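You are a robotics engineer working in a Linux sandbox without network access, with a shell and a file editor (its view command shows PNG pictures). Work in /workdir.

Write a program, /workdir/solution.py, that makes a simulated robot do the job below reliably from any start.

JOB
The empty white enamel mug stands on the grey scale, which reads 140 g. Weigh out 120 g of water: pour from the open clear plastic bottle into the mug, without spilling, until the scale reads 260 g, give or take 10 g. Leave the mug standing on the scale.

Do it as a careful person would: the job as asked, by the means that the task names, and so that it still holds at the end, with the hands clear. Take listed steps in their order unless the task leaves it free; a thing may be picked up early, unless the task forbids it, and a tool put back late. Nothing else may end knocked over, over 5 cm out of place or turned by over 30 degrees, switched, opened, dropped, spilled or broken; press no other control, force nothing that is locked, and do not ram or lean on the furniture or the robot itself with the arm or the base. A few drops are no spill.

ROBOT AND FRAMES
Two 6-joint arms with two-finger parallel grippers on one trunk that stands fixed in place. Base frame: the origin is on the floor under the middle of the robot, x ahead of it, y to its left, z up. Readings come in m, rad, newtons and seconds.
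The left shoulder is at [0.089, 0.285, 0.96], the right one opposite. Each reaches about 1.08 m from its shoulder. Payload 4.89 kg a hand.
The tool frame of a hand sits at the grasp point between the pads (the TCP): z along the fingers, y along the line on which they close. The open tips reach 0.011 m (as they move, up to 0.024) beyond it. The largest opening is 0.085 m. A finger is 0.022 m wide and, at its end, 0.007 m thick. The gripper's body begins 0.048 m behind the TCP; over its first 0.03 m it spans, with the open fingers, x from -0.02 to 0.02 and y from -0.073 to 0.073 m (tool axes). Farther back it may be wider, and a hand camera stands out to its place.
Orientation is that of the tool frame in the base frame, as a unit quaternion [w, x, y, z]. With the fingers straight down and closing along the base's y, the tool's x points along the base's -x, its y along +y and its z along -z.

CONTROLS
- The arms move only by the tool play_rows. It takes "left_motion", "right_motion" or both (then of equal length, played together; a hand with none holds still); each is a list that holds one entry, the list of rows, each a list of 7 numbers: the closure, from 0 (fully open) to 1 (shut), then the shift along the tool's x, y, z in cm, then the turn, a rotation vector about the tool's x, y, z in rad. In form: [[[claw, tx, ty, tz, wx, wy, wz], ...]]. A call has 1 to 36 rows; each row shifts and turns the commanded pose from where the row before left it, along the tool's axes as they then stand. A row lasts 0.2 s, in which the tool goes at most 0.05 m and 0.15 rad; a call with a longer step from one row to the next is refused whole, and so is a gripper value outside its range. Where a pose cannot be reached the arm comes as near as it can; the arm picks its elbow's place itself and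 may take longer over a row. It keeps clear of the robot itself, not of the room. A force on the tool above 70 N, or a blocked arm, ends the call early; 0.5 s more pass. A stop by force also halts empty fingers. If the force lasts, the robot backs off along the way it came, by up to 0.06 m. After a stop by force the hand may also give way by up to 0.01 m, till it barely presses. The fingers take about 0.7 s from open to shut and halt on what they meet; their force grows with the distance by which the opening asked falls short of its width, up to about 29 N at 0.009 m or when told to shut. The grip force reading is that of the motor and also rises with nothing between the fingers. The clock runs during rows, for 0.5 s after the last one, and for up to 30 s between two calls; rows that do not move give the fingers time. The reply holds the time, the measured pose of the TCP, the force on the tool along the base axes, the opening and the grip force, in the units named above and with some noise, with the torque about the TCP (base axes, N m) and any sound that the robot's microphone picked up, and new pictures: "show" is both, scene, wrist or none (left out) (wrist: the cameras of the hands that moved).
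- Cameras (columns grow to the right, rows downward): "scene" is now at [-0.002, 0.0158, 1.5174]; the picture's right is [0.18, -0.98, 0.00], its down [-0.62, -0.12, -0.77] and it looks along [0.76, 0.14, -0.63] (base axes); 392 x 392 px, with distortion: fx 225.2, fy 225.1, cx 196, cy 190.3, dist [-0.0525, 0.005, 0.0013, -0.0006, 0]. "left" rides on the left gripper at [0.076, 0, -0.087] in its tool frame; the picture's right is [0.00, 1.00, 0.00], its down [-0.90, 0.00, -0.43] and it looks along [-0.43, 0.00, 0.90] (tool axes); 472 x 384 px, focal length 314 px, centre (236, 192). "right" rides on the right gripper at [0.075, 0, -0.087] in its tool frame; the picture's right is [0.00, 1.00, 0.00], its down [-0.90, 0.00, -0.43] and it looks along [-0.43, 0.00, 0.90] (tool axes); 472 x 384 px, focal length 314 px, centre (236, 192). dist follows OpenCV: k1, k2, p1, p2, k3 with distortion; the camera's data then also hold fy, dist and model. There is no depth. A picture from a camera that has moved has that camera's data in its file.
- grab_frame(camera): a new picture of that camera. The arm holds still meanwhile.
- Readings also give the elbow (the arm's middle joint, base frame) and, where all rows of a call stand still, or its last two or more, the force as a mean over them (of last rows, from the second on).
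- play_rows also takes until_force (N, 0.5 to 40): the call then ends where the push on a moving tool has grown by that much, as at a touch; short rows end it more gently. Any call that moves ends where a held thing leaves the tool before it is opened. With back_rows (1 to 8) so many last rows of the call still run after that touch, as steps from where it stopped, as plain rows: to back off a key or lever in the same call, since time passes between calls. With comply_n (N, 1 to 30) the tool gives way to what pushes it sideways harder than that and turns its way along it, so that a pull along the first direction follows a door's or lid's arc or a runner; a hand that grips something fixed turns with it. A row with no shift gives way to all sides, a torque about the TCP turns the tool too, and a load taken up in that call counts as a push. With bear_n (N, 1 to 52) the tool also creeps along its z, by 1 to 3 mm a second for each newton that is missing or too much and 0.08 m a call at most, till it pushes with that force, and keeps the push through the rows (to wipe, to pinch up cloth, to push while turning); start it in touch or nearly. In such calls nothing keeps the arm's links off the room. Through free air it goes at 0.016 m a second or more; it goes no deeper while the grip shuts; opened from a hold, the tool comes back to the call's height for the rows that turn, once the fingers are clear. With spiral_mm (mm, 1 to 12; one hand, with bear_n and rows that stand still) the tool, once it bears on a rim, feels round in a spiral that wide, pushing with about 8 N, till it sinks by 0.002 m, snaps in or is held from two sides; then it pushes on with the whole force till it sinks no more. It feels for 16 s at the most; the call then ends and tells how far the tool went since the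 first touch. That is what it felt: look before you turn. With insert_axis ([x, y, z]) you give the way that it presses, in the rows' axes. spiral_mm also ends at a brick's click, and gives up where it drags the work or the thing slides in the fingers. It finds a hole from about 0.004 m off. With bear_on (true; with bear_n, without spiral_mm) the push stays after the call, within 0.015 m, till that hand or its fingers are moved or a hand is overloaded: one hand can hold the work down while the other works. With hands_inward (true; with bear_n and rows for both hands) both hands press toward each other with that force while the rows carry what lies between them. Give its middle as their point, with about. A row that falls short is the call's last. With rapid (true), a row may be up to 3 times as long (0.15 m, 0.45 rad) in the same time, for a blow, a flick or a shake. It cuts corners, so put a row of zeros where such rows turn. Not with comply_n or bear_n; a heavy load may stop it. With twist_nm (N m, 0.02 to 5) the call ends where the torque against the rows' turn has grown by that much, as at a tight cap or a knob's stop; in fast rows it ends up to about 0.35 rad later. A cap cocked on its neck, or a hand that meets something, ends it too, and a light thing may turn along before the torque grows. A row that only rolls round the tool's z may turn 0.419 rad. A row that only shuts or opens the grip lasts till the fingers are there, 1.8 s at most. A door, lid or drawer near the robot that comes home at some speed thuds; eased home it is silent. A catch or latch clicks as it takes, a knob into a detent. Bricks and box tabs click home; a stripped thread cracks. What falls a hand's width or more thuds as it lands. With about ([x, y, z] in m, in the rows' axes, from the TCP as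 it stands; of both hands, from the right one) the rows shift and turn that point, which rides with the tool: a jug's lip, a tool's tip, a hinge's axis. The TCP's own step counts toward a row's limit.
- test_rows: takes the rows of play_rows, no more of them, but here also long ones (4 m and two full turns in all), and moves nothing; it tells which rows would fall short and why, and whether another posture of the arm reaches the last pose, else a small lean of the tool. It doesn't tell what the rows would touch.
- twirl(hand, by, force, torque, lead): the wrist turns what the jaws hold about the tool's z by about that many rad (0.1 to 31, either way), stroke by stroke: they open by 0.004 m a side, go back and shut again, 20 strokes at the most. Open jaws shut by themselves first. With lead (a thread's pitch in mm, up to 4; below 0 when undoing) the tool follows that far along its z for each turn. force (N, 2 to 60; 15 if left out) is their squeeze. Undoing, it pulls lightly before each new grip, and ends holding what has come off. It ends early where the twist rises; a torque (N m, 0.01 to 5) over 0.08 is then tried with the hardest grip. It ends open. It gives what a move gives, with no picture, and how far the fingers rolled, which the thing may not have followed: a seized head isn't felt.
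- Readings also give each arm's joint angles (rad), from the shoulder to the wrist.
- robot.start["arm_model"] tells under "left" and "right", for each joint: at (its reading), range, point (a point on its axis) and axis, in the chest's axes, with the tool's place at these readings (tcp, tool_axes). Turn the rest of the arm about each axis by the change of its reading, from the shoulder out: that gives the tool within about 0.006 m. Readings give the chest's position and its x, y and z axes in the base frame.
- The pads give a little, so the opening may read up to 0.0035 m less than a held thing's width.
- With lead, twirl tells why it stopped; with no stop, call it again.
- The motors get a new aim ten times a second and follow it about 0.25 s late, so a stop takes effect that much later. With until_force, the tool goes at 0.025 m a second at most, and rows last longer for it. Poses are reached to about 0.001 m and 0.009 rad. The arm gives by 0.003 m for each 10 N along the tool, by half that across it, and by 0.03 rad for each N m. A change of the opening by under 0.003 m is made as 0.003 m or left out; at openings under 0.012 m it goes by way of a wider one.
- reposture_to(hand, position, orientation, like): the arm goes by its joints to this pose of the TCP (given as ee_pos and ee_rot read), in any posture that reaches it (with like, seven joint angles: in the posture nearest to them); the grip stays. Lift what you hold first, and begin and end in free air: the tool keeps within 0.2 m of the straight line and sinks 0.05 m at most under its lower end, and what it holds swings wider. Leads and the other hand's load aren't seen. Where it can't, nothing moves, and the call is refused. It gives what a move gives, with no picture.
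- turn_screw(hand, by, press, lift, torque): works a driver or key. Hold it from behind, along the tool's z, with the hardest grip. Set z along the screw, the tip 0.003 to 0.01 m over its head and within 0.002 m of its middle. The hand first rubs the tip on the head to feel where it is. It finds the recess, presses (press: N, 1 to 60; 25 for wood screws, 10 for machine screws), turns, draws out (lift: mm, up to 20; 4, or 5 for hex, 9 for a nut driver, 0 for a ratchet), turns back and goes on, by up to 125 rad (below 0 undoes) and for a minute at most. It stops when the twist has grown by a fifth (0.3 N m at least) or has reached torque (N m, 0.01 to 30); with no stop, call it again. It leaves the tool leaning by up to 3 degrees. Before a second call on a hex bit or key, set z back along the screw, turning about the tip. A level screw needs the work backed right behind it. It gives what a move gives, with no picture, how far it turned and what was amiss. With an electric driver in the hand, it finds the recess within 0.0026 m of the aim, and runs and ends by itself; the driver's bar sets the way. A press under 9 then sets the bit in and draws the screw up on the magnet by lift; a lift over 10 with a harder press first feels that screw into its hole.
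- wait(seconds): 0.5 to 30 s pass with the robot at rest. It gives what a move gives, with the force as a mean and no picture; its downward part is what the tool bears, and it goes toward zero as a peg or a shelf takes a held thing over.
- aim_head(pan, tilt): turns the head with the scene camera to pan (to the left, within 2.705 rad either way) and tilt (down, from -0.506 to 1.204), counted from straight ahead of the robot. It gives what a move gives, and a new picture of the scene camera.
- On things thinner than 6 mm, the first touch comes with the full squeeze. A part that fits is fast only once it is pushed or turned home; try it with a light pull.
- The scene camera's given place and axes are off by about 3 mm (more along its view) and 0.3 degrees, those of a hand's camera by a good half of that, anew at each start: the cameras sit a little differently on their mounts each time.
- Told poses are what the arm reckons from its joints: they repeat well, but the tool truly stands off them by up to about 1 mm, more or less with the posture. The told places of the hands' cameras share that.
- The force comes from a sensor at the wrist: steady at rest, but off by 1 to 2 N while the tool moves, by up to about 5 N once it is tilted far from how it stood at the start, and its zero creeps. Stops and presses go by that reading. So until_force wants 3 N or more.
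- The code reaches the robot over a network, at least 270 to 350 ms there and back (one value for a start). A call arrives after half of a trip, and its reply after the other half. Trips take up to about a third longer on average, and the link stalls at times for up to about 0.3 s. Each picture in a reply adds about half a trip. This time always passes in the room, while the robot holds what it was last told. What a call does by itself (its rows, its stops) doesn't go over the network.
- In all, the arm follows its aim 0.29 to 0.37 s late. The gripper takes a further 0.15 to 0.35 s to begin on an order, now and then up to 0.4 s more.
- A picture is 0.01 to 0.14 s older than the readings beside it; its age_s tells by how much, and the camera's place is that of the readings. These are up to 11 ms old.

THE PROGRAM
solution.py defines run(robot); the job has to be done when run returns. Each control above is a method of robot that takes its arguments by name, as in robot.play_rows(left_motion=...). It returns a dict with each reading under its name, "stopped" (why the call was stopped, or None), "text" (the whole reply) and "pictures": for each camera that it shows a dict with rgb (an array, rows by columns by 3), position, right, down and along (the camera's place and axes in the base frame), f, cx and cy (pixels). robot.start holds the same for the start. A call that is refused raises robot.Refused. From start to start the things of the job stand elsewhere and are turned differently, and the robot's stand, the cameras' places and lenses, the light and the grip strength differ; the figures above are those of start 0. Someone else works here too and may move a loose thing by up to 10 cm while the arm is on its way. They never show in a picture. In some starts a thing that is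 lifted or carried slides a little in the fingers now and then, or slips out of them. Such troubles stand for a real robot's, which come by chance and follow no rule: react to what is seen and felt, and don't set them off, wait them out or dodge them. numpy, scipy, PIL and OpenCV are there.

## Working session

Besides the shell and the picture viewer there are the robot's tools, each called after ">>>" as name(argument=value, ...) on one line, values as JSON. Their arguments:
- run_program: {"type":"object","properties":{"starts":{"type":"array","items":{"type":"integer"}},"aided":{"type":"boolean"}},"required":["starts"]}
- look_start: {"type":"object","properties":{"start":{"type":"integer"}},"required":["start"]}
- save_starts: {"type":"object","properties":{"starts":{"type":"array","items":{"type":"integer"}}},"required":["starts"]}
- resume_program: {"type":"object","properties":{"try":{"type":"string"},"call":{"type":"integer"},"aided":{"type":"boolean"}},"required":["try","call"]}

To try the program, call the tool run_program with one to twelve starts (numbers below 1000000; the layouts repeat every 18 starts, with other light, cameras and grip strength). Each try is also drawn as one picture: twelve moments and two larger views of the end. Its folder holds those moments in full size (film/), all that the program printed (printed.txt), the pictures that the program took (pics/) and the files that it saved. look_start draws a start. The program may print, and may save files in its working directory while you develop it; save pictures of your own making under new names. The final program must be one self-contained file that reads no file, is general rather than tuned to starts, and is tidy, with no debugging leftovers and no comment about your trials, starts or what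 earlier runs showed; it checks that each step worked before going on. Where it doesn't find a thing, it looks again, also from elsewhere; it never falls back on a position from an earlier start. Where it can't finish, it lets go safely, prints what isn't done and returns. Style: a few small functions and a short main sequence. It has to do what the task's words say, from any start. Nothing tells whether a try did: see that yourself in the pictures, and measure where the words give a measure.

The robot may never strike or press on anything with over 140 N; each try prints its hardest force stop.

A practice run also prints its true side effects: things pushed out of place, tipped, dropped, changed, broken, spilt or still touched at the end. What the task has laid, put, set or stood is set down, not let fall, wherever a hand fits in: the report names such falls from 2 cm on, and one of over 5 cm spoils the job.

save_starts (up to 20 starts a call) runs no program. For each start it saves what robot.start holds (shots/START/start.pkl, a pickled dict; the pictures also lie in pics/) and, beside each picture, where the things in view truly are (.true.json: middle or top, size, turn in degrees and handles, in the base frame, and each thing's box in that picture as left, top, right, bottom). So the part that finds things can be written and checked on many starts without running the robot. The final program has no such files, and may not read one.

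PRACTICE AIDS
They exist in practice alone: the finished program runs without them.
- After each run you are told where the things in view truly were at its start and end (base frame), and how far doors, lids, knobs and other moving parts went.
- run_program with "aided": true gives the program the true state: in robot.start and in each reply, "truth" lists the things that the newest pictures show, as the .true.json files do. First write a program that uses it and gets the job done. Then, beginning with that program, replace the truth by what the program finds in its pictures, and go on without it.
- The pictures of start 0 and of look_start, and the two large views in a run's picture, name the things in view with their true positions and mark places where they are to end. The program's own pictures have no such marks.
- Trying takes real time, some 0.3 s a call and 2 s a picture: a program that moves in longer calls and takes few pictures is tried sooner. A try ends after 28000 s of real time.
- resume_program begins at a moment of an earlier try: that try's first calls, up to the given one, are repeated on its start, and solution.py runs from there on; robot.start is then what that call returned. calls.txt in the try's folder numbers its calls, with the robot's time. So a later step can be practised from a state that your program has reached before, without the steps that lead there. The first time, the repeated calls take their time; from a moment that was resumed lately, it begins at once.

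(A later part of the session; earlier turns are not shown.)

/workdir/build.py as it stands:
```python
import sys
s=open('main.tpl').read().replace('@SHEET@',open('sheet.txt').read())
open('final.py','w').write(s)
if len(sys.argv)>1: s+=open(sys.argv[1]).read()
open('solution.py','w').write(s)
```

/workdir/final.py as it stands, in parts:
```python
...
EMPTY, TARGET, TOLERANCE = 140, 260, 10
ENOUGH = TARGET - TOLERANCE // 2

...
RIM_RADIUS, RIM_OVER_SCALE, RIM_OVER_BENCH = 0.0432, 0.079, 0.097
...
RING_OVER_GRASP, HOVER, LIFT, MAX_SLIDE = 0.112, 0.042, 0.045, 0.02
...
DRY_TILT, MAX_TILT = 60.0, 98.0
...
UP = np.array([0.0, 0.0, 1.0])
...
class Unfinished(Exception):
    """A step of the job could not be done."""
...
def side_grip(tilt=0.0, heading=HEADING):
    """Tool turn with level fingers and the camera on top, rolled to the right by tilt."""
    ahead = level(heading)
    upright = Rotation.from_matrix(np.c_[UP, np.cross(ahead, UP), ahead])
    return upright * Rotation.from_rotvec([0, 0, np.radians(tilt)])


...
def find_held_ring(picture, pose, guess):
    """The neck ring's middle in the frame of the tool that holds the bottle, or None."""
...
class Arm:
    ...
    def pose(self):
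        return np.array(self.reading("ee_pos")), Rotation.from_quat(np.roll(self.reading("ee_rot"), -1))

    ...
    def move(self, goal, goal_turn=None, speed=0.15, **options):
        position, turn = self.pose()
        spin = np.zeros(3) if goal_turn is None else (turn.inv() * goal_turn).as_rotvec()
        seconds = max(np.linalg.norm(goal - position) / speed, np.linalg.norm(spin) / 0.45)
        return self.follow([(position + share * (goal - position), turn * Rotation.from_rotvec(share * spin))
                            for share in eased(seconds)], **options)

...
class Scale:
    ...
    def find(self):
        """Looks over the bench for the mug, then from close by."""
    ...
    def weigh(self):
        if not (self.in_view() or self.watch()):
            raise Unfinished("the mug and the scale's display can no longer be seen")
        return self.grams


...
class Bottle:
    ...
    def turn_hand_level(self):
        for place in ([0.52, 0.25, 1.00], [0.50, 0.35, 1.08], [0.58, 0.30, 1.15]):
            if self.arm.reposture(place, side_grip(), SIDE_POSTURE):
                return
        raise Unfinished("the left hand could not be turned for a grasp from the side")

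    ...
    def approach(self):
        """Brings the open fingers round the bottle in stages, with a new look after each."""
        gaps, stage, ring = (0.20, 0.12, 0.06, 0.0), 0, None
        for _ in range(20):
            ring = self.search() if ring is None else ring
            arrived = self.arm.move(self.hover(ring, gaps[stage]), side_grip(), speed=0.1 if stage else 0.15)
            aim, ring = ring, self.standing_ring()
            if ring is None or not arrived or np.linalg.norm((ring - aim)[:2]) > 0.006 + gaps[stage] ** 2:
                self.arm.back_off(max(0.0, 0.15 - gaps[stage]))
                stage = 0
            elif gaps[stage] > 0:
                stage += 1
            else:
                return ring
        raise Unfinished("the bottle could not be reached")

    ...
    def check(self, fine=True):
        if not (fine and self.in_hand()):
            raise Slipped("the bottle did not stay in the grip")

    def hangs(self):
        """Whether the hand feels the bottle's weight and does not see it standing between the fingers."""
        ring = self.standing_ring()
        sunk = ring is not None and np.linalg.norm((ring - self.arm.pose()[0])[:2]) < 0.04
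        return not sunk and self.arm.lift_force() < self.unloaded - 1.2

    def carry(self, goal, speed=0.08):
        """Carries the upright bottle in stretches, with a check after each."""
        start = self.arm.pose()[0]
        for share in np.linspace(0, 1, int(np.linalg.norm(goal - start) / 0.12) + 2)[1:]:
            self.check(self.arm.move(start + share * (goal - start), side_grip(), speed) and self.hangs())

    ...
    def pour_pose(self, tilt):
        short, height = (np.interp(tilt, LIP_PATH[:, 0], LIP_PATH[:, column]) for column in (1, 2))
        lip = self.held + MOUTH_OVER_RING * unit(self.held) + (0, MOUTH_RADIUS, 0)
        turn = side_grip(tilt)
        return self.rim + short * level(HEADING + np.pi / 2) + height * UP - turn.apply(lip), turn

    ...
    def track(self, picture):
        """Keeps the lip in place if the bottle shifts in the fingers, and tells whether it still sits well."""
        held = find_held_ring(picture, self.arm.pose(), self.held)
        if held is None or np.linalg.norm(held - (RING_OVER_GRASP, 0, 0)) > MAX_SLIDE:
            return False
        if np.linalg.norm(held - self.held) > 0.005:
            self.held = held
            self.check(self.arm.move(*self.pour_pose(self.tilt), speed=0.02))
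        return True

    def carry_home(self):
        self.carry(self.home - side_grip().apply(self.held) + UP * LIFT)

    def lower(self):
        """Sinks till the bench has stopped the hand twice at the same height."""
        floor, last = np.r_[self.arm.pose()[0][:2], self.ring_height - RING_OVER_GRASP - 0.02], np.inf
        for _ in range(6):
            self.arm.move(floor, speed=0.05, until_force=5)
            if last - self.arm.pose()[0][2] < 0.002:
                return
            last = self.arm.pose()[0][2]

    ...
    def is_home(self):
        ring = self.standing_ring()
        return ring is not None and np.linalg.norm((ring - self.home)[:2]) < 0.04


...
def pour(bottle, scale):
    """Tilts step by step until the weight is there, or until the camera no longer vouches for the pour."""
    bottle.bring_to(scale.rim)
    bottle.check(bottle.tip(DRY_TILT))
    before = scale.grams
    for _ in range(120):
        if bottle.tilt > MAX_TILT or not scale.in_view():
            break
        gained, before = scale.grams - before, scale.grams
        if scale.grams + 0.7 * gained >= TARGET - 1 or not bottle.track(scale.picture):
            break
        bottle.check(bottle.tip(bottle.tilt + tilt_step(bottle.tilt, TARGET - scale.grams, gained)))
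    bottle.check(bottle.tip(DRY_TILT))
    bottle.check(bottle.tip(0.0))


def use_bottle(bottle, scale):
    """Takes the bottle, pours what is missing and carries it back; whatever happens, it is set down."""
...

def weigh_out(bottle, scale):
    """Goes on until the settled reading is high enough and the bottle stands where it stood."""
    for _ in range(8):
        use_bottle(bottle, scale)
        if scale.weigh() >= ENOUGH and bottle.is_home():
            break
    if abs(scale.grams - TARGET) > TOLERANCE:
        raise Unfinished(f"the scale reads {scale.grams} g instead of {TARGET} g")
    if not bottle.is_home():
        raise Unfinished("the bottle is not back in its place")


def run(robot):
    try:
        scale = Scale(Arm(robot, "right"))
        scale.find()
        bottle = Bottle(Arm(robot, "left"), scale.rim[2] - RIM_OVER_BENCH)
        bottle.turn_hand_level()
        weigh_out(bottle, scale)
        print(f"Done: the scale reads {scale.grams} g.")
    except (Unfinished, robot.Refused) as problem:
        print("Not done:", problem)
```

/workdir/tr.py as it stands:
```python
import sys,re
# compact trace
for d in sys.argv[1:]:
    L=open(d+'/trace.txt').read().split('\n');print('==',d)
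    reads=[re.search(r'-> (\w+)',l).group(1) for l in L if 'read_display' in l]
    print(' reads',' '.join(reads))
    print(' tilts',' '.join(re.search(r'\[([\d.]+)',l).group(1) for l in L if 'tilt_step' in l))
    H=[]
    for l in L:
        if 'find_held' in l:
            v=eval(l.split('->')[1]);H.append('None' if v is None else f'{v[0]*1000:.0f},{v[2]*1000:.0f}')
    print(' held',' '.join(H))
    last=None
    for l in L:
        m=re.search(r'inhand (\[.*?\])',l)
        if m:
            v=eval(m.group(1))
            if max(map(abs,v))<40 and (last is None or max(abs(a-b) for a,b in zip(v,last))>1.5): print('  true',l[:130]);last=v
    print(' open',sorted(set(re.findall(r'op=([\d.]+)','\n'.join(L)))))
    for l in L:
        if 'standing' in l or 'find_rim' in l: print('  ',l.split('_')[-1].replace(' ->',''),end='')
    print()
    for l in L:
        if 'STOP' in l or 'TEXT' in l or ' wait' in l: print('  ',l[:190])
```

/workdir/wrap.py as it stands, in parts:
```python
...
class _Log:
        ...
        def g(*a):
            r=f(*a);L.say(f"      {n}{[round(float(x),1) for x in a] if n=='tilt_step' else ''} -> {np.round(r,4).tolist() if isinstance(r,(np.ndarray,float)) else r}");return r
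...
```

>>> run_program(starts=[31,32,33,35,36,39,40,41,42,44,45,47], aided=true)

```text
start 31: the program ran to its end; ended at 121 s after 94 calls; force stops 0; side effects: none; picture: runs/008_start31/film.png
truly, at the start (base frame, m): water bottle middle [0.978, 0.121, 0.816], turned 53.0 degrees; enamel mug middle [0.883, -0.18, 0.768], turned -90.0 degrees; copper lead snip middle [0.771, 0.082, 0.712], turned 0.0 degrees
truly, at the end (base frame, m): water bottle middle [0.979, 0.121, 0.816], turned 54.0 degrees; enamel mug middle [0.883, -0.18, 0.768], turned -90.0 degrees; copper lead snip middle [0.771, 0.082, 0.712], turned 0.0 degrees; lid middle [0.85, 0.28, 0.716], turned -90.0 degrees; long bolt middle [0.866, 0.038, 0.714], turned 132.0 degrees; copper lead snip middle [0.801, 0.001, 0.712], turned -70.0 degrees; scrap scale tare button middle [0.779, -0.22, 0.729], slid to -0.0 (shut 0.0, open 0.002); scrap scale middle [0.865, -0.165, 0.719], turned -90.0 degrees; long flat screwdriver middle [1.046, 0.37, 0.726], turned 85.0 degrees; finished copper bundle middle [0.85, -0.36, 0.737], turned -105.0 degrees; copper bin middle [0.87, -0.355, 0.752], turned -90.0 degrees; finished copper bundle middle [0.935, -0.35, 0.737], turned -80.0 degrees; spring clip middle [1.163, 0.258, 0.726], turned -60.0 degrees; pliers handle middle [1.119, -0.112, 0.721], turned to 0.0 degrees (shut 0.0, open 32.0); plastic bin middle [0.87, -0.525, 0.752], turned -90.0 degrees; combination pliers middle [1.165, -0.122, 0.72], turned -138.0 degrees
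truly, parts that move: scrap scale tare button slides from 0 (shut) to 2 (open) mm: -0 at the start, -0 to -0 on the way, -0 at the end; pliers handle turns from 0 (shut) to 32 (open) degrees: 0 at the start, 0 to 0 on the way, 0 at the end
Done: the scale reads 266 g.

start 32: the program ran to its end; ended at 111 s after 92 calls; force stops 0; side effects: none; picture: runs/008_start32/film.png
truly, at the start (base frame, m): water bottle middle [1.002, 0.045, 0.816], turned 106.0 degrees; enamel mug middle [0.833, -0.23, 0.768], turned -90.0 degrees; finished copper bundle middle [0.8, -0.41, 0.737], turned -105.0 degrees; scrap scale tare button middle [0.729, -0.27, 0.729], slid to -0.0 (shut 0.0, open 0.002); copper bin middle [0.82, -0.405, 0.752], turned -90.0 degrees; plastic bin middle [0.82, -0.575, 0.752], turned -90.0 degrees; finished copper bundle middle [0.885, -0.4, 0.737], turned -80.0 degrees; scrap scale middle [0.815, -0.215, 0.719], turned -90.0 degrees; lid middle [0.8, 0.23, 0.716], turned -90.0 degrees; copper lead snip middle [0.721, 0.032, 0.712], turned 0.0 degrees
truly, at the end (base frame, m): water bottle middle [1.006, 0.044, 0.816], turned 106.0 degrees; enamel mug middle [0.833, -0.23, 0.768], turned -90.0 degrees; long bolt middle [0.816, -0.012, 0.714], turned 132.0 degrees; copper lead snip middle [0.721, 0.032, 0.712], turned 0.0 degrees; lid middle [0.8, 0.23, 0.716], turned -90.0 degrees; copper lead snip middle [0.751, -0.049, 0.712], turned -70.0 degrees; long flat screwdriver middle [0.996, 0.32, 0.726], turned 85.0 degrees; scrap scale tare button middle [0.729, -0.27, 0.729], slid to -0.0 (shut 0.0, open 0.002); scrap scale middle [0.815, -0.215, 0.719], turned -90.0 degrees; finished copper bundle middle [0.8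, -0.41, 0.737], turned -105.0 degrees; copper bin middle [0.82, -0.405, 0.752], turned -90.0 degrees; spring clip middle [1.113, 0.208, 0.726], turned -60.0 degrees; finished copper bundle middle [0.885, -0.4, 0.737], turned -80.0 degrees; pliers handle middle [1.069, -0.162, 0.721], turned to 0.0 degrees (shut 0.0, open 32.0); combination pliers middle [1.115, -0.172, 0.72], turned -138.0 degrees; plastic bin middle [0.82, -0.575, 0.752], turned -90.0 degrees
truly, parts that move: scrap scale tare button slides from 0 (shut) to 2 (open) mm: -0 at the start, -0 to -0 on the way, -0 at the end; pliers handle turns from 0 (shut) to 32 (open) degrees: 0 at the start, 0 to 0 on the way, 0 at the end
Done: the scale reads 257 g.

start 33: the program ran to its end; ended at 137 s after 107 calls; force stops 0; side effects: none; picture: runs/008_start33/film.png
truly, at the start (base frame, m): water bottle middle [0.881, 0.297, 0.816], turned 5.0 degrees; enamel mug middle [0.883, -0.23, 0.768], turned -90.0 degrees; scrap scale tare button middle [0.779, -0.27, 0.729], slid to -0.0 (shut 0.0, open 0.002); copper wire ball middle [0.771, 0.537, 0.728], turned -62.0 degrees; lid middle [0.85, 0.23, 0.716], turned -90.0 degrees
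truly, at the end (base frame, m): water bottle middle [0.878, 0.298, 0.816], turned 4.0 degrees; enamel mug middle [0.883, -0.23, 0.768], turned -90.0 degrees; lid middle [0.85, 0.23, 0.716], turned -90.0 degrees; scrap scale tare button middle [0.779, -0.27, 0.729], slid to -0.0 (shut 0.0, open 0.002); copper wire ball middle [0.771, 0.537, 0.728], turned -62.0 degrees; scrap scale middle [0.865, -0.215, 0.719], turned -90.0 degrees; finished copper bundle middle [0.85, -0.41, 0.737], turned -105.0 degrees; copper bin middle [0.87, -0.405, 0.752], turned -90.0 degrees; finished copper bundle middle [0.935, -0.4, 0.737], turned -80.0 degrees; copper lead snip middle [0.801, -0.049, 0.712], turned -70.0 degrees; long bolt middle [0.866, -0.012, 0.714], turned 132.0 degrees; copper lead snip middle [0.771, 0.032, 0.712], turned 0.0 degrees; long flat screwdriver middle [1.046, 0.32, 0.726], turned 85.0 degrees; pliers handle middle [1.119, -0.162, 0.721], turned to 0.0 degrees (shut 0.0, open 32.0); plastic bin middle [0.87, -0.575, 0.752], turned -90.0 degrees; combination pliers middle [1.165, -0.172, 0.72], turned -138.0 degrees
truly, parts that move: scrap scale tare button slides from 0 (shut) to 2 (open) mm: -0 at the start, -0 to -0 on the way, -0 at the end; pliers handle turns from 0 (shut) to 32 (open) degrees: 0 at the start, 0 to 0 on the way, 0 at the end
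Done: the scale reads 262 g.

start 35: the program ran to its end; ended at 120 s after 95 calls; force stops 0; side effects: none; picture: runs/008_start35/film.png
truly, at the start (base frame, m): water bottle middle [1.018, 0.07, 0.816], turned -147.0 degrees; enamel mug middle [0.883, -0.23, 0.768], turned -90.0 degrees
truly, at the end (base frame, m): water bottle middle [1.019, 0.069, 0.816], turned -148.0 degrees; enamel mug middle [0.883, -0.23, 0.768], turned -90.0 degrees; lid middle [0.85, 0.23, 0.716], turned -90.0 degrees; long bolt middle [0.866, -0.012, 0.714], turned 132.0 degrees; copper lead snip middle [0.771, 0.032, 0.712], turned 0.0 degrees; copper lead snip middle [0.801, -0.049, 0.712], turned -70.0 degrees; scrap scale tare button middle [0.779, -0.27, 0.729], slid to -0.0 (shut 0.0, open 0.002); long flat screwdriver middle [1.046, 0.32, 0.726], turned 85.0 degrees; scrap scale middle [0.865, -0.215, 0.719], turned -90.0 degrees; finished copper bundle middle [0.85, -0.41, 0.737], turned -105.0 degrees; copper bin middle [0.87, -0.405, 0.752], turned -90.0 degrees; finished copper bundle middle [0.935, -0.4, 0.737], turned -80.0 degrees; spring clip middle [1.163, 0.208, 0.726], turned -60.0 degrees; pliers handle middle [1.119, -0.162, 0.721], turned to 0.0 degrees (shut 0.0, open 32.0); plastic bin middle [0.87, -0.575, 0.752], turned -90.0 degrees; combination pliers middle [1.165, -0.172, 0.72], turned -138.0 degrees
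truly, parts that move: scrap scale tare button slides from 0 (shut) to 2 (open) mm: -0 at the start, -0 to -0 on the way, -0 at the end; pliers handle turns from 0 (shut) to 32 (open) degrees: 0 at the start, 0 to 0 on the way, 0 at the end
Done: the scale reads 262 g.

start 36: the program ran to its end; ended at 138 s after 105 calls; force stops 0; side effects: none; picture: runs/008_start36/film.png
truly, at the start (base frame, m): water bottle middle [0.886, 0.397, 0.816], turned -147.0 degrees; enamel mug middle [0.833, -0.13, 0.768], turned -90.0 degrees; scrap scale tare button middle [0.729, -0.17, 0.729], slid to -0.0 (shut 0.0, open 0.002)
truly, at the end (base frame, m): water bottle middle [0.887, 0.395, 0.816], turned -149.0 degrees; enamel mug middle [0.833, -0.13, 0.768], turned -90.0 degrees; lid middle [0.8, 0.33, 0.716], turned -90.0 degrees; scrap scale tare button middle [0.729, -0.17, 0.729], slid to -0.0 (shut 0.0, open 0.002); copper wire ball middle [0.721, 0.637, 0.728], turned -62.0 degrees; scrap scale middle [0.815, -0.115, 0.719], turned -90.0 degrees; finished copper bundle middle [0.8, -0.31, 0.737], turned -105.0 degrees; copper bin middle [0.82, -0.305, 0.752], turned -90.0 degrees; long flat screwdriver middle [0.996, 0.42, 0.726], turned 85.0 degrees; finished copper bundle middle [0.885, -0.3, 0.737], turned -80.0 degrees; copper lead snip middle [0.751, 0.051, 0.712], turned -70.0 degrees; plain winding frame middle [0.8, 0.731, 0.791], turned -53.0 degrees; copper lead snip middle [0.721, 0.132, 0.712], turned 0.0 degrees; long bolt middle [0.816, 0.088, 0.714], turned 132.0 degrees; nearly stripped stator middle [0.833, 0.756, 0.791], turned -53.0 degrees; terminal winding frame middle [0.866, 0.78, 0.792], turned -53.0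 degrees
truly, parts that move: scrap scale tare button slides from 0 (shut) to 2 (open) mm: -0 at the start, -0 to -0 on the way, -0 at the end; pliers handle turns from 0 (shut) to 32 (open) degrees: 0 at the start, 0 to 0 on the way, 0 at the end
Done: the scale reads 262 g.

start 39: the program ran to its end; ended at 136 s after 101 calls; force stops 0; side effects: none; picture: runs/008_start39/film.png
truly, at the start (base frame, m): water bottle middle [0.994, 0.225, 0.816], turned -70.0 degrees; enamel mug middle [0.933, -0.23, 0.768], turned -90.0 degrees; scrap scale tare button middle [0.829, -0.27, 0.729], slid to -0.0 (shut 0.0, open 0.002)
truly, at the end (base frame, m): water bottle middle [0.989, 0.226, 0.816], turned -70.0 degrees; enamel mug middle [0.933, -0.23, 0.768], turned -90.0 degrees; lid middle [0.9, 0.23, 0.716], turned -90.0 degrees; scrap scale tare button middle [0.829, -0.27, 0.729], slid to -0.0 (shut 0.0, open 0.002); scrap scale middle [0.915, -0.215, 0.719], turned -90.0 degrees; copper lead snip middle [0.821, 0.032, 0.712], turned 0.0 degrees; long flat screwdriver middle [1.096, 0.32, 0.726], turned 85.0 degrees; finished copper bundle middle [0.9, -0.41, 0.737], turned -105.0 degrees; copper bin middle [0.92, -0.405, 0.752], turned -90.0 degrees; finished copper bundle middle [0.985, -0.4, 0.737], turned -80.0 degrees; copper lead snip middle [0.851, -0.049, 0.712], turned -70.0 degrees; long bolt middle [0.916, -0.013, 0.714], turned 132.0 degrees; plain winding frame middle [0.9, 0.631, 0.791], turned -53.0 degrees; pliers handle middle [1.169, -0.162, 0.721], turned to 0.0 degrees (shut 0.0, open 32.0); spring clip middle [1.213, 0.208, 0.726], turned -60.0 degrees; plastic bin middle [0.92, -0.575, 0.752], turned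 -90.0 degrees
truly, parts that move: scrap scale tare button slides from 0 (shut) to 2 (open) mm: -0 at the start, -0 to -0 on the way, -0 at the end; pliers handle turns from 0 (shut) to 32 (open) degrees: 0 at the start, 0 to 0 on the way, 0 at the end
Done: the scale reads 260 g.

start 40: the program ran to its end; ended at 114 s after 90 calls; force stops 0; side effects: none; picture: runs/008_start40/film.png
truly, at the start (base frame, m): water bottle middle [0.931, 0.195, 0.816], turned 86.0 degrees; enamel mug middle [0.933, -0.18, 0.768], turned -90.0 degrees
truly, at the end (base frame, m): water bottle middle [0.931, 0.195, 0.816], turned 87.0 degrees; enamel mug middle [0.933, -0.18, 0.768], turned -90.0 degrees; lid middle [0.9, 0.28, 0.716], turned -90.0 degrees; copper lead snip middle [0.821, 0.082, 0.712], turned 0.0 degrees; scrap scale tare button middle [0.829, -0.22, 0.729], slid to -0.0 (shut 0.0, open 0.002); scrap scale middle [0.915, -0.165, 0.719], turned -90.0 degrees; long bolt middle [0.916, 0.037, 0.714], turned 132.0 degrees; copper lead snip middle [0.851, 0.001, 0.712], turned -70.0 degrees; finished copper bundle middle [0.9, -0.36, 0.737], turned -105.0 degrees; copper bin middle [0.92, -0.355, 0.752], turned -90.0 degrees; finished copper bundle middle [0.985, -0.35, 0.737], turned -80.0 degrees; long flat screwdriver middle [1.096, 0.37, 0.726], turned 85.0 degrees; copper wire ball middle [0.821, 0.587, 0.728], turned -62.0 degrees; pliers handle middle [1.169, -0.112, 0.721], turned to 0.0 degrees (shut 0.0, open 32.0); plastic bin middle [0.92, -0.525, 0.752], turned -90.0 degrees; combination pliers middle [1.215, -0.122, 0.72], turned -138.0 degrees
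truly, parts that move: scrap scale tare button slides from 0 (shut) to 2 (open) mm: -0 at the start, -0 to -0 on the way, -0 at the end; pliers handle turns from 0 (shut) to 32 (open) degrees: 0 at the start, 0 to 0 on the way, 0 at the end
Done: the scale reads 260 g.

start 41: the program ran to its end; ended at 127 s after 100 calls; force stops 0; side effects: none; picture: runs/008_start41/film.png
truly, at the start (base frame, m): water bottle middle [0.832, 0.253, 0.816], turned 87.0 degrees; enamel mug middle [0.833, -0.13, 0.768], turned -90.0 degrees; copper lead snip middle [0.721, 0.132, 0.712], turned 0.0 degrees; lid middle [0.8, 0.33, 0.716], turned -90.0 degrees; scrap scale tare button middle [0.729, -0.17, 0.729], slid to -0.0 (shut 0.0, open 0.002)
truly, at the end (base frame, m): water bottle middle [0.835, 0.253, 0.816], turned 88.0 degrees; enamel mug middle [0.833, -0.13, 0.768], turned -90.0 degrees; lid middle [0.8, 0.33, 0.716], turned -90.0 degrees; copper lead snip middle [0.721, 0.132, 0.712], turned 0.0 degrees; scrap scale tare button middle [0.729, -0.17, 0.729], slid to -0.0 (shut 0.0, open 0.002); scrap scale middle [0.815, -0.115, 0.719], turned -90.0 degrees; long bolt middle [0.816, 0.088, 0.714], turned 132.0 degrees; copper lead snip middle [0.751, 0.051, 0.712], turned -70.0 degrees; finished copper bundle middle [0.8, -0.31, 0.737], turned -105.0 degrees; copper bin middle [0.82, -0.305, 0.752], turned -90.0 degrees; finished copper bundle middle [0.885, -0.3, 0.737], turned -80.0 degrees; long flat screwdriver middle [0.996, 0.42, 0.726], turned 85.0 degrees; copper wire ball middle [0.721, 0.637, 0.728], turned -62.0 degrees; pliers handle middle [1.069, -0.062, 0.721], turned to 0.0 degrees (shut 0.0, open 32.0); plastic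 bin middle [0.82, -0.475, 0.752], turned -90.0 degrees; combination pliers middle [1.115, -0.072, 0.72], turned -138.0 degrees
truly, parts that move: scrap scale tare button slides from 0 (shut) to 2 (open) mm: -0 at the start, -0 to -0 on the way, -0 at the end; pliers handle turns from 0 (shut) to 32 (open) degrees: 0 at the start, 0 to 0 on the way, 0 at the end
Done: the scale reads 259 g.

start 42: the program ran to its end; ended at 128 s after 100 calls; force stops 0; side effects: none; picture: runs/008_start42/film.png
truly, at the start (base frame, m): water bottle middle [0.929, 0.205, 0.816], turned 110.0 degrees; enamel mug middle [0.883, -0.23, 0.768], turned -90.0 degrees; scrap scale tare button middle [0.779, -0.27, 0.729], slid to -0.0 (shut 0.0, open 0.002)
truly, at the end (base frame, m): water bottle middle [0.931, 0.205, 0.816], turned 110.0 degrees; enamel mug middle [0.883, -0.23, 0.768], turned -90.0 degrees; lid middle [0.85, 0.23, 0.716], turned -90.0 degrees; scrap scale tare button middle [0.779, -0.27, 0.729], slid to -0.0 (shut 0.0, open 0.002); scrap scale middle [0.865, -0.215, 0.719], turned -90.0 degrees; copper lead snip middle [0.771, 0.032, 0.712], turned 0.0 degrees; long flat screwdriver middle [1.046, 0.32, 0.726], turned 85.0 degrees; finished copper bundle middle [0.85, -0.41, 0.737], turned -105.0 degrees; copper bin middle [0.87, -0.405, 0.752], turned -90.0 degrees; long bolt middle [0.866, -0.012, 0.714], turned 132.0 degrees; finished copper bundle middle [0.935, -0.4, 0.737], turned -80.0 degrees; copper lead snip middle [0.801, -0.049, 0.712], turned -70.0 degrees; copper wire ball middle [0.771, 0.537, 0.728], turned -62.0 degrees; pliers handle middle [1.119, -0.162, 0.721], turned to 0.0 degrees (shut 0.0, open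 32.0); spring clip middle [1.163, 0.208, 0.726], turned -60.0 degrees; plastic bin middle [0.87, -0.575, 0.752], turned -90.0 degrees
truly, parts that move: scrap scale tare button slides from 0 (shut) to 2 (open) mm: -0 at the start, -0 to -0 on the way, -0 at the end; pliers handle turns from 0 (shut) to 32 (open) degrees: 0 at the start, 0 to 0 on the way, 0 at the end
Done: the scale reads 263 g.

start 44: the program ran to its end; ended at 132 s after 99 calls; force stops 0; side effects: none; picture: runs/008_start44/film.png
truly, at the start (base frame, m): water bottle middle [0.857, 0.182, 0.816], turned 116.0 degrees; enamel mug middle [0.933, -0.18, 0.768], turned -90.0 degrees; scrap scale tare button middle [0.829, -0.22, 0.729], slid to -0.0 (shut 0.0, open 0.002)
truly, at the end (base frame, m): water bottle middle [0.873, 0.177, 0.816], turned 121.0 degrees; enamel mug middle [0.933, -0.18, 0.768], turned -90.0 degrees; copper lead snip middle [0.821, 0.082, 0.712], turned 0.0 degrees; lid middle [0.9, 0.28, 0.716], turned -90.0 degrees; scrap scale tare button middle [0.829, -0.22, 0.729], slid to -0.0 (shut 0.0, open 0.002); scrap scale middle [0.915, -0.165, 0.719], turned -90.0 degrees; copper lead snip middle [0.851, 0.001, 0.712], turned -70.0 degrees; finished copper bundle middle [0.9, -0.36, 0.737], turned -105.0 degrees; copper bin middle [0.92, -0.355, 0.752], turned -90.0 degrees; long bolt middle [0.916, 0.037, 0.714], turned 132.0 degrees; finished copper bundle middle [0.985, -0.35, 0.737], turned -80.0 degrees; long flat screwdriver middle [1.096, 0.37, 0.726], turned 85.0 degrees; pliers handle middle [1.169, -0.112, 0.721], turned to 0.0 degrees (shut 0.0, open 32.0); plastic bin middle [0.92, -0.525, 0.752], turned -90.0 degrees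; combination pliers middle [1.215, -0.122, 0.72], turned -138.0 degrees
truly, parts that move: scrap scale tare button slides from 0 (shut) to 2 (open) mm: -0 at the start, -0 to -0 on the way, -0 at the end; pliers handle turns from 0 (shut) to 32 (open) degrees: 0 at the start, 0 to 0 on the way, 0 at the end
Done: the scale reads 259 g.

start 45: the program ran to its end; ended at 141 s after 106 calls; force stops 0; side effects: none; picture: runs/008_start45/film.png
truly, at the start (base frame, m): water bottle middle [0.766, 0.273, 0.816], turned -75.0 degrees; enamel mug middle [0.883, -0.23, 0.768], turned -90.0 degrees; scrap scale tare button middle [0.779, -0.27, 0.729], slid to -0.0 (shut 0.0, open 0.002)
truly, at the end (base frame, m): water bottle middle [0.767, 0.274, 0.816], turned -75.0 degrees; enamel mug middle [0.883, -0.23, 0.768], turned -90.0 degrees; scrap scale tare button middle [0.779, -0.27, 0.729], slid to -0.0 (shut 0.0, open 0.002); scrap scale middle [0.865, -0.215, 0.719], turned -90.0 degrees; lid middle [0.85, 0.23, 0.716], turned -90.0 degrees; finished copper bundle middle [0.85, -0.41, 0.737], turned -105.0 degrees; copper bin middle [0.87, -0.405, 0.752], turned -90.0 degrees; copper wire ball middle [0.771, 0.537, 0.728], turned -62.0 degrees; finished copper bundle middle [0.935, -0.4, 0.737], turned -80.0 degrees; copper lead snip middle [0.801, -0.049, 0.712], turned -70.0 degrees; long bolt middle [0.866, -0.012, 0.714], turned 132.0 degrees; copper lead snip middle [0.771, 0.032, 0.712], turned 0.0 degrees; pliers handle middle [1.119, -0.162, 0.721], turned to 0.0 degrees (shut 0.0, open 32.0); plain winding frame middle [0.85, 0.631, 0.791], turned -53.0 degrees; plastic bin middle [0.87, -0.575, 0.752], turned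 -90.0 degrees; combination pliers middle [1.165, -0.172, 0.72], turned -138.0 degrees
truly, parts that move: scrap scale tare button slides from 0 (shut) to 2 (open) mm: -0 at the start, -0 to -0 on the way, -0 at the end; pliers handle turns from 0 (shut) to 32 (open) degrees: 0 at the start, 0 to 0 on the way, 0 at the end
Done: the scale reads 264 g.

start 47: the program ran to its end; ended at 136 s after 106 calls; force stops 0; side effects: none; picture: runs/008_start47/film.png
truly, at the start (base frame, m): water bottle middle [0.876, 0.322, 0.816], turned -154.0 degrees; enamel mug middle [0.933, -0.23, 0.768], turned -90.0 degrees
truly, at the end (base frame, m): water bottle middle [0.874, 0.323, 0.816], turned -154.0 degrees; enamel mug middle [0.933, -0.23, 0.768], turned -90.0 degrees; scrap scale tare button middle [0.829, -0.27, 0.729], slid to -0.0 (shut 0.0, open 0.002); copper wire ball middle [0.821, 0.537, 0.728], turned -62.0 degrees; scrap scale middle [0.915, -0.215, 0.719], turned -90.0 degrees; lid middle [0.9, 0.23, 0.716], turned -90.0 degrees; finished copper bundle middle [0.9, -0.41, 0.737], turned -105.0 degrees; copper bin middle [0.92, -0.405, 0.752], turned -90.0 degrees; finished copper bundle middle [0.985, -0.4, 0.737], turned -80.0 degrees; copper lead snip middle [0.851, -0.049, 0.712], turned -70.0 degrees; long bolt middle [0.916, -0.013, 0.714], turned 132.0 degrees; plain winding frame middle [0.9, 0.631, 0.791], turned -53.0 degrees; nearly stripped stator middle [0.933, 0.656, 0.791], turned -53.0 degrees; copper lead snip middle [0.821, 0.032, 0.712], turned 0.0 degrees; terminal winding frame middle [0.966, 0.68, 0.792], turned -53.0 degrees; pliers handle middle [1.169, -0.162, 0.721], turned to 0.0 degrees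 (shut 0.0, open 32.0)
truly, parts that move: scrap scale tare button slides from 0 (shut) to 2 (open) mm: -0 at the start, -0 to -0 on the way, -0 at the end; pliers handle turns from 0 (shut) to 32 (open) degrees: 0 at the start, 0 to 0 on the way, 0 at the end
Done: the scale reads 261 g.
```

```bash
cd /workdir && python3 tr2.py runs/008*; python3 tr.py runs/008_start31 runs/008_start44 | grep -v "^   [0-9]" | cut -c1-330
```

```text
008_start31 tilt [79.0] 84.3 None 0 0 end 234 243 249 251 255 261 266 266 | #21:[21,0,-1]t1
008_start32 tilt [79.0] 84.1 None 0 0 end 205 215 224 232 241 252 257 257 | #24:[24,1,-5]t0
008_start33 tilt [79.0] 84.5 None 0 0 end 223 232 238 245 253 258 262 262 | #21:[19,0,0]t1
008_start35 tilt [79.0] 84.7 None 0 0 end 220 228 237 245 252 258 262 262 | #24:[19,1,1]t1
008_start36 tilt [79.0] 84.4 None 0 0 end 224 232 240 247 251 257 262 262 | #21:[21,0,0]t1 #93:[18,-1,0]t1 #96:[15,-1,-2]t3
008_start39 tilt [79.0] 84.1 None 0 0 end 234 243 250 255 257 259 260 260 | #21:[19,0,3]t0
008_start40 tilt [79.0] 84.0 None 0 0 end 216 225 236 244 250 256 260 260 | #21:[21,0,-1]t0
008_start41 tilt [79.0] 84.1 None 0 0 end 226 237 244 248 251 256 259 259 | #21:[18,0,-2]t0
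008_start42 tilt [79.0] 84.2 None 0 0 end 234 241 249 254 256 259 263 263 | #21:[19,0,2]t0
008_start44 tilt [79.0] 84.2 None 0 0 end 224 233 242 250 255 258 259 259 | #21:[15,0,-2]t0 #34:[3,2,-5]t60
008_start45 tilt [79.0] 84.8 None 0 0 end 229 236 243 249 254 260 264 264 | #21:[22,-1,-1]t0
008_start47 tilt [79.0] 84.2 None 0 0 end 226 236 241 248 251 256 261 261 | #21:[17,0,1]t0
== runs/008_start31
 reads 140 140 140 140 140 140 140 140 140 140 144 154 162 170 179 189 199 208 214 222 234 243 249 251 255 261 266 266
 tilts 60.0 63.0 66.0 69.0 72.0 74.4 76.2 77.7 79.0 79.7 80.2 80.7 81.2 81.6 82.0 82.4 82.8 83.4 83.8 84.0 84.1 84.1 84.3
 held 114,-1 114,-1 114,-1 114,-1 114,0 114,0 114,-1 114,0 114,0 114,0 115,-1 114,0 114,0 114,0 114,0 114,0 114,0 114,0 114,0 114,0 114,0 114,0 114,0
  true 16 grab_frame left bottle [0.978, 0.121, 0.816] yaw 53.0 tilt 0 inhand [-20.0, 0.0, -8.0] mug [0.883, -0.18, 0.768]
  true 21 grab_frame left bottle [0.98, 0.122, 0.861] yaw 54.0 tilt 1 inhand [21.0, -0.0, -1.0] mug [0.883, -0.18, 0.768]
 open ['0.0596', '0.0852']
   rim [0.8853, -0.1672, 0.803]   rim [0.8861, -0.1651, 0.8034]   ring [1.0067, 0.1147, 0.9061]   ring [0.9931, 0.1172, 0.9071]   ring [0.9853, 0.1191, 0.9075]   ring [0.9843, 0.1197, 0.9075]   ring [0.981, 0.1206, 0.9075]   ring None   ring None   ring None   ring None   ring None   ring [0.9869, 0.1193, 0.9073]   ring [0.9869,
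== runs/008_start44
 reads 140 140 140 140 140 140 140 140 140 140 144 156 165 174 182 189 198 207 216 224 233 242 250 255 258 259 259
 tilts 60.0 63.0 66.0 69.0 72.0 74.4 76.2 77.7 79.0 79.7 80.1 80.6 81.0 81.5 82.0 82.4 82.9 83.3 83.7 84.1 84.2 84.2
 held 100,-14 98,-13 98,-13 98,-13 98,-13 97,-12 98,-13 98,-12 98,-12 98,-12 98,-12 98,-12 98,-12 98,-12 98,-12 97,-11 98,-12 98,-12 98,-12 98,-12 98,-12 98,-12
  true 16 grab_frame left bottle [0.857, 0.182, 0.816] yaw 116.0 tilt 0 inhand [-21.0, -0.0, -3.0] mug [0.933, -0.18, 0.768]
  true 21 grab_frame left bottle [0.857, 0.181, 0.86] yaw 120.0 tilt 0 inhand [15.0, 0.0, -2.0] mug [0.933, -0.18, 0.768]
  true 34 grab_frame right bottle [0.958, -0.046, 0.822] yaw 137.0 tilt 60 inhand [3.0, 2.0, -5.0] mug [0.933, -0.18, 0.768]
  true 82 grab_frame right bottle [0.976, -0.041, 0.854] yaw 121.0 tilt 3 inhand [3.0, -0.0, -5.0] mug [0.933, -0.18, 0.768]
 open ['0.0592', '0.0601', '0.0853']
   rim [0.9334, -0.1652, 0.804]   rim [0.9325, -0.1651, 0.8047]   ring [0.8704, 0.179, 0.9126]   ring [0.8661, 0.1785, 0.9127]   ring [0.8597, 0.1806, 0.9125]   ring [0.8593, 0.1806, 0.9125]   ring [0.8597, 0.1808, 0.9127]   ring None   ring None   ring None   ring None   ring None   ring None   ring None   ring [0.8824, 0.1738,
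```

```bash
cd /workdir && python3 - <<'E'
s=open('main.tpl').read()
def rep(a,b):
    global s
    assert s.count(a)==1,a
    s=s.replace(a,b)
rep('ENOUGH = TARGET - TOLERANCE // 2','ENOUGH = TARGET - TOLERANCE + 3')
rep('(0.20, 0.12, 0.06, 0.0), 0, None\n        for _ in range(20)','(0.22, 0.16, 0.11, 0.06, 0.0), 0, None\n        for _ in range(25)')
a=s.index('        held = find_held_ring(picture, self.arm.pose()');b=s.index('    def lower(self)')
s=s[:a]+'''        held = find_held_ring(picture, self.arm.pose(), self.held)
        if held is None:
            return False
        sits_well = np.linalg.norm(held - (RING_OVER_GRASP, 0, 0)) < MAX_SLIDE
        if np.linalg.norm(held - self.held) > 0.005 and (sits_well or self.tilt <= DRY_TILT):
            self.held = held
            self.check(self.arm.move(*self.pour_pose(self.tilt), speed=0.02))
        return sits_well

    def carry_home(self):
        self.check(self.hangs())
        self.carry(self.home - side_grip().apply(self.held) + UP * LIFT)

'''+s[b:]
rep('''        if scale.grams + 0.7 * gained >= TARGET - 1 or not bottle.track(scale.picture):
''','''        on_its_way = min(0.7 * gained, 5)
        if scale.grams + on_its_way >= TARGET - 3 or not bottle.track(scale.picture):
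''')
a=s.index('def weigh_out(')
s=s[:a]+'''def weigh_out(bottle, scale):
    """Goes on until the settled reading is high enough and the bottle stands where it stood."""
    for _ in range(8):
        use_bottle(bottle, scale)
        if scale.weigh() >= ENOUGH and bottle.is_home():
            return
    raise Unfinished(f"the scale reads only {scale.grams} g" if scale.grams < ENOUGH
                     else "the bottle is not back in its place")


def run(robot):
    try:
        scale = Scale(Arm(robot, "right"))
        scale.find()
        bottle = Bottle(Arm(robot, "left"), scale.rim[2] - RIM_OVER_BENCH)
        bottle.turn_hand_level()
        weigh_out(bottle, scale)
        if scale.grams > TARGET + TOLERANCE:
            raise Unfinished(f"the mug got too much water, the scale reads {scale.grams} g")
        print(f"Done: the scale reads {scale.grams} g.")
    except (Unfinished, robot.Refused) as problem:
        print("Not done:", problem)
'''
open('main.tpl','w').write(s)
open('wrap2.py','w').write(open('wrap.py').read()+'''
_track=Bottle.track;_rd=read_display;_st={'g':140,'cuts':[185,238]}
def read_display(*a):
    r=_rd(*a)
    if r: _st['g']=r
    return r
def _t(self,p):
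    if _st['cuts'] and _st['g']>=_st['cuts'][0]:
        _st['cuts'].pop(0);return False
    return _track(self,p)
Bottle.track=_t
''')
E
python3 build.py wrap2.py && python3 -c "import solution"
```

```text
(no output)
```

>>> run_program(starts=[48,52,54], aided=true)

```text
start 48: the program ran to its end; ended at 358 s after 276 calls; force stops 0; side effects: none; picture: runs/009_start48/film.png
truly, at the start (base frame, m): water bottle middle [1.008, 0.052, 0.816], turned -137.0 degrees; enamel mug middle [0.883, -0.23, 0.768], turned -90.0 degrees; scrap scale tare button middle [0.779, -0.27, 0.729], slid to -0.0 (shut 0.0, open 0.002); lid middle [0.85, 0.23, 0.716], turned -90.0 degrees
truly, at the end (base frame, m): water bottle middle [1.01, 0.049, 0.816], turned -149.0 degrees; enamel mug middle [0.883, -0.23, 0.768], turned -90.0 degrees; long bolt middle [0.866, -0.012, 0.714], turned 132.0 degrees; copper lead snip middle [0.771, 0.032, 0.712], turned 0.0 degrees; copper lead snip middle [0.801, -0.049, 0.712], turned -70.0 degrees; scrap scale tare button middle [0.779, -0.27, 0.729], slid to -0.0 (shut 0.0, open 0.002); long flat screwdriver middle [1.046, 0.32, 0.726], turned 85.0 degrees; scrap scale middle [0.865, -0.215, 0.719], turned -90.0 degrees; finished copper bundle middle [0.85, -0.41, 0.737], turned -105.0 degrees; copper bin middle [0.87, -0.405, 0.752], turned -90.0 degrees; finished copper bundle middle [0.935, -0.4, 0.737], turned -80.0 degrees; spring clip middle [1.163, 0.208, 0.726], turned -60.0 degrees; pliers handle middle [1.119, -0.162, 0.721], turned to 0.0 degrees (shut 0.0, open 32.0); plastic bin middle [0.87, -0.575, 0.752], turned -90.0 degrees; combination pliers middle [1.165, -0.172, 0.72],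 turned -138.0 degrees
truly, parts that move: scrap scale tare button slides from 0 (shut) to 2 (open) mm: -0 at the start, -0 to -0 on the way, -0 at the end; pliers handle turns from 0 (shut) to 32 (open) degrees: 0 at the start, 0 to 0 on the way, 0 at the end
Done: the scale reads 261 g.

start 52: the program ran to its end; ended at 331 s after 261 calls; force stops 0; side effects: none; picture: runs/009_start52/film.png
truly, at the start (base frame, m): water bottle middle [0.912, 0.113, 0.816], turned -167.0 degrees; enamel mug middle [0.883, -0.23, 0.768], turned -90.0 degrees; scrap scale tare button middle [0.779, -0.27, 0.729], slid to -0.0 (shut 0.0, open 0.002); copper lead snip middle [0.771, 0.032, 0.712], turned 0.0 degrees; lid middle [0.85, 0.23, 0.716], turned -90.0 degrees; scrap scale middle [0.865, -0.215, 0.719], turned -90.0 degrees
truly, at the end (base frame, m): water bottle middle [0.908, 0.114, 0.816], turned -167.0 degrees; enamel mug middle [0.883, -0.23, 0.768], turned -90.0 degrees; lid middle [0.85, 0.23, 0.716], turned -90.0 degrees; copper lead snip middle [0.771, 0.032, 0.712], turned 0.0 degrees; long bolt middle [0.866, -0.012, 0.714], turned 132.0 degrees; scrap scale tare button middle [0.779, -0.27, 0.729], slid to -0.0 (shut 0.0, open 0.002); copper lead snip middle [0.801, -0.049, 0.712], turned -70.0 degrees; scrap scale middle [0.865, -0.215, 0.719], turned -90.0 degrees; finished copper bundle middle [0.85, -0.41, 0.737], turned -105.0 degrees; copper bin middle [0.87, -0.405, 0.752], turned -90.0 degrees; finished copper bundle middle [0.935, -0.4, 0.737], turned -80.0 degrees; long flat screwdriver middle [1.046, 0.32, 0.726], turned 85.0 degrees; plastic bin middle [0.87, -0.575, 0.752], turned -90.0 degrees; pliers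 handle middle [1.119, -0.162, 0.721], turned to 0.0 degrees (shut 0.0, open 32.0); spring clip middle [1.163, 0.208, 0.726], turned -60.0 degrees; combination pliers middle [1.165, -0.172, 0.72], turned -138.0 degrees
truly, parts that move: scrap scale tare button slides from 0 (shut) to 2 (open) mm: -0 at the start, -0 to -0 on the way, -0 at the end; pliers handle turns from 0 (shut) to 32 (open) degrees: 0 at the start, 0 to 0 on the way, 0 at the end
Done: the scale reads 266 g.

start 54: the program ran to its end; ended at 256 s after 180 calls; force stops 0; side effects: none; picture: runs/009_start54/film.png
truly, at the start (base frame, m): water bottle middle [0.886, 0.397, 0.816], turned -147.0 degrees; enamel mug middle [0.833, -0.13, 0.768], turned -90.0 degrees; scrap scale tare button middle [0.729, -0.17, 0.729], slid to -0.0 (shut 0.0, open 0.002); copper wire ball middle [0.721, 0.637, 0.728], turned -62.0 degrees
truly, at the end (base frame, m): water bottle middle [0.887, 0.397, 0.816], turned -149.0 degrees; enamel mug middle [0.833, -0.13, 0.768], turned -90.0 degrees; lid middle [0.8, 0.33, 0.716], turned -90.0 degrees; scrap scale tare button middle [0.729, -0.17, 0.729], slid to -0.0 (shut 0.0, open 0.002); copper wire ball middle [0.721, 0.637, 0.728], turned -62.0 degrees; scrap scale middle [0.815, -0.115, 0.719], turned -90.0 degrees; long flat screwdriver middle [0.996, 0.42, 0.726], turned 85.0 degrees; finished copper bundle middle [0.8, -0.31, 0.737], turned -105.0 degrees; copper bin middle [0.82, -0.305, 0.752], turned -90.0 degrees; copper lead snip middle [0.751, 0.051, 0.712], turned -70.0 degrees; plain winding frame middle [0.8, 0.731, 0.791], turned -53.0 degrees; finished copper bundle middle [0.885, -0.3, 0.737], turned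 -80.0 degrees; copper lead snip middle [0.721, 0.132, 0.712], turned 0.0 degrees; long bolt middle [0.816, 0.088, 0.714], turned 132.0 degrees; nearly stripped stator middle [0.833, 0.756, 0.791], turned -53.0 degrees; plastic bin middle [0.82, -0.475, 0.752], turned -90.0 degrees
truly, parts that move: scrap scale tare button slides from 0 (shut) to 2 (open) mm: -0 at the start, -0 to -0 on the way, -0 at the end; pliers handle turns from 0 (shut) to 32 (open) degrees: 0 at the start, 0 to 0 on the way, 0 at the end
Done: the scale reads 253 g.
```

```bash
cd /workdir && python3 tr2.py runs/009*; python3 tr.py runs/009* | grep "reads\|tilts\|held" | sed 's/\(140 \)\+/140.. /' | cut -c1-700
```

```text
009_start48 tilt [79.0] 84.7 None 0 0 end 246 246 246 247 250 257 261 261 | #26:[-14,0,-3]t0 #49:[23,0,-2]t1 #122:[24,0,-4]t0 #129:[21,0,-5]t1 #202:[24,0,-4]t1 #268:[17,0,-6]t3
009_start52 tilt [79.0] 84.6 None 0 0 end 250 250 251 251 253 260 266 266 | #23:[19,0,3]t0 #96:[18,0,2]t0 #177:[19,0,3]t1
009_start54 tilt [77.7] 84.0 None 0 0 end 197 208 218 228 237 245 253 253 | #23:[19,1,0]t0 #108:[20,0,0]t0
 reads 140.. 145 156 164 171 180 192 198 198 198 198 198 198 198 198 198 198 198 198 198 198 198 200 210 223 232 239 246 246 246 246 246 246 246 246 246 246 246 246 246 246 246 246 246 246 246 246 246 246 246 246 246 247 250 257 261 261
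 tilts 60.0 63.0 66.0 69.0 72.0 74.4 76.2 77.7 79.0 79.7 80.1 80.6 81.1 60.0 63.0 66.0 69.0 72.0 74.4 76.2 77.7 79.0 80.1 81.2 82.2 82.9 83.3 83.6 60.0 63.0 66.0 69.0 71.2 72.8 74.0 75.1 76.0 76.9 77.7 78.4 79.1 79.8 80.4 81.0 81.6 82.1 82.7 83.2 83.8 84.3 84.7
 held 112,1 112,1 113,0 113,0 113,0 114,0 114,0 114,0 114,0 114,0 114,0 114,0 114,0 112,-2 113,-3 114,-4 113,-3 114,-4 114,-4 114,-4 114,-4 114,-4 114,-4 114,-4 114,-4 114,-4 114,-4 114,-4 111,0 113,-1 113,-1 113,-1 114,-1 115,-2 114,-1 115,-2 114,-1 115,-2 114,-1 115,-2 115,-2 115,-2 115,-2 115,-2 115,-1 115,-1 115,-2 115,-2 115,-2 115,-2 115,-1
 reads 140.. 145 156 164 177 185 191 191 191 191 191 191 191 191 191 191 191 191 191 191 192 199 208 219 230 237 244 250 250 250 250 250 250 250 250 250 250 250 250 250 250 250 250 250 250 250 250 250 250 250 250 250 250 250 250 251 251 253 260 266 266
 tilts 60.0 63.0 66.0 69.0 72.0 74.4 76.2 77.7 79.0 79.7 80.1 80.6 60.0 63.0 66.0 69.0 72.0 74.4 76.2 77.7 79.0 80.1 81.2 82.1 82.5 83.0 83.3 83.6 60.0 63.0 66.0 68.5 70.4 71.9 73.1 74.1 75.0 75.8 76.5 77.2 77.8 78.4 79.0 79.6 80.1 80.6 81.1 81.6 82.0 82.5 83.0 83.4 83.9 84.1 84.6
 held 105,6 105,5 107,4 107,4 107,4 107,4 108,4 108,3 108,3 108,3 109,3 109,3 103,8 105,7 106,6 107,4 107,5 107,4 107,4 108,3 108,3 108,4 108,4 108,4 107,4 108,4 108,3 108,3 101,6 103,5 105,4 106,4 106,4 106,4 108,3 108,3 108,3 108,3 107,3 108,3 108,3 108,3 108,3 108,3 107,3 108,3 108,3 108,3 108,3 108,3 108,3 108,3 108,3 108,3 109,3
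 reads 140.. 141 143 154 165 171 179 188 193 193 193 193 193 193 193 193 193 193 193 193 193 193 193 197 208 218 228 237 245 253 253
 tilts 60.0 63.0 66.0 69.0 72.0 74.4 76.2 77.7 78.8 79.7 80.1 80.5 81.1 60.0 63.0 66.0 69.0 72.0 74.4 76.2 77.7 79.0 80.1 81.2 82.2 82.8 83.2 83.6 84.0
 held 110,1 110,1 110,1 110,1 111,0 111,1 111,1 111,1 111,1 112,0 112,0 111,1 112,0 111,3 112,2 112,2 113,1 113,1 113,1 113,1 112,2 113,1 114,0 113,1 113,1 113,1 113,1 113,1 113,1
```

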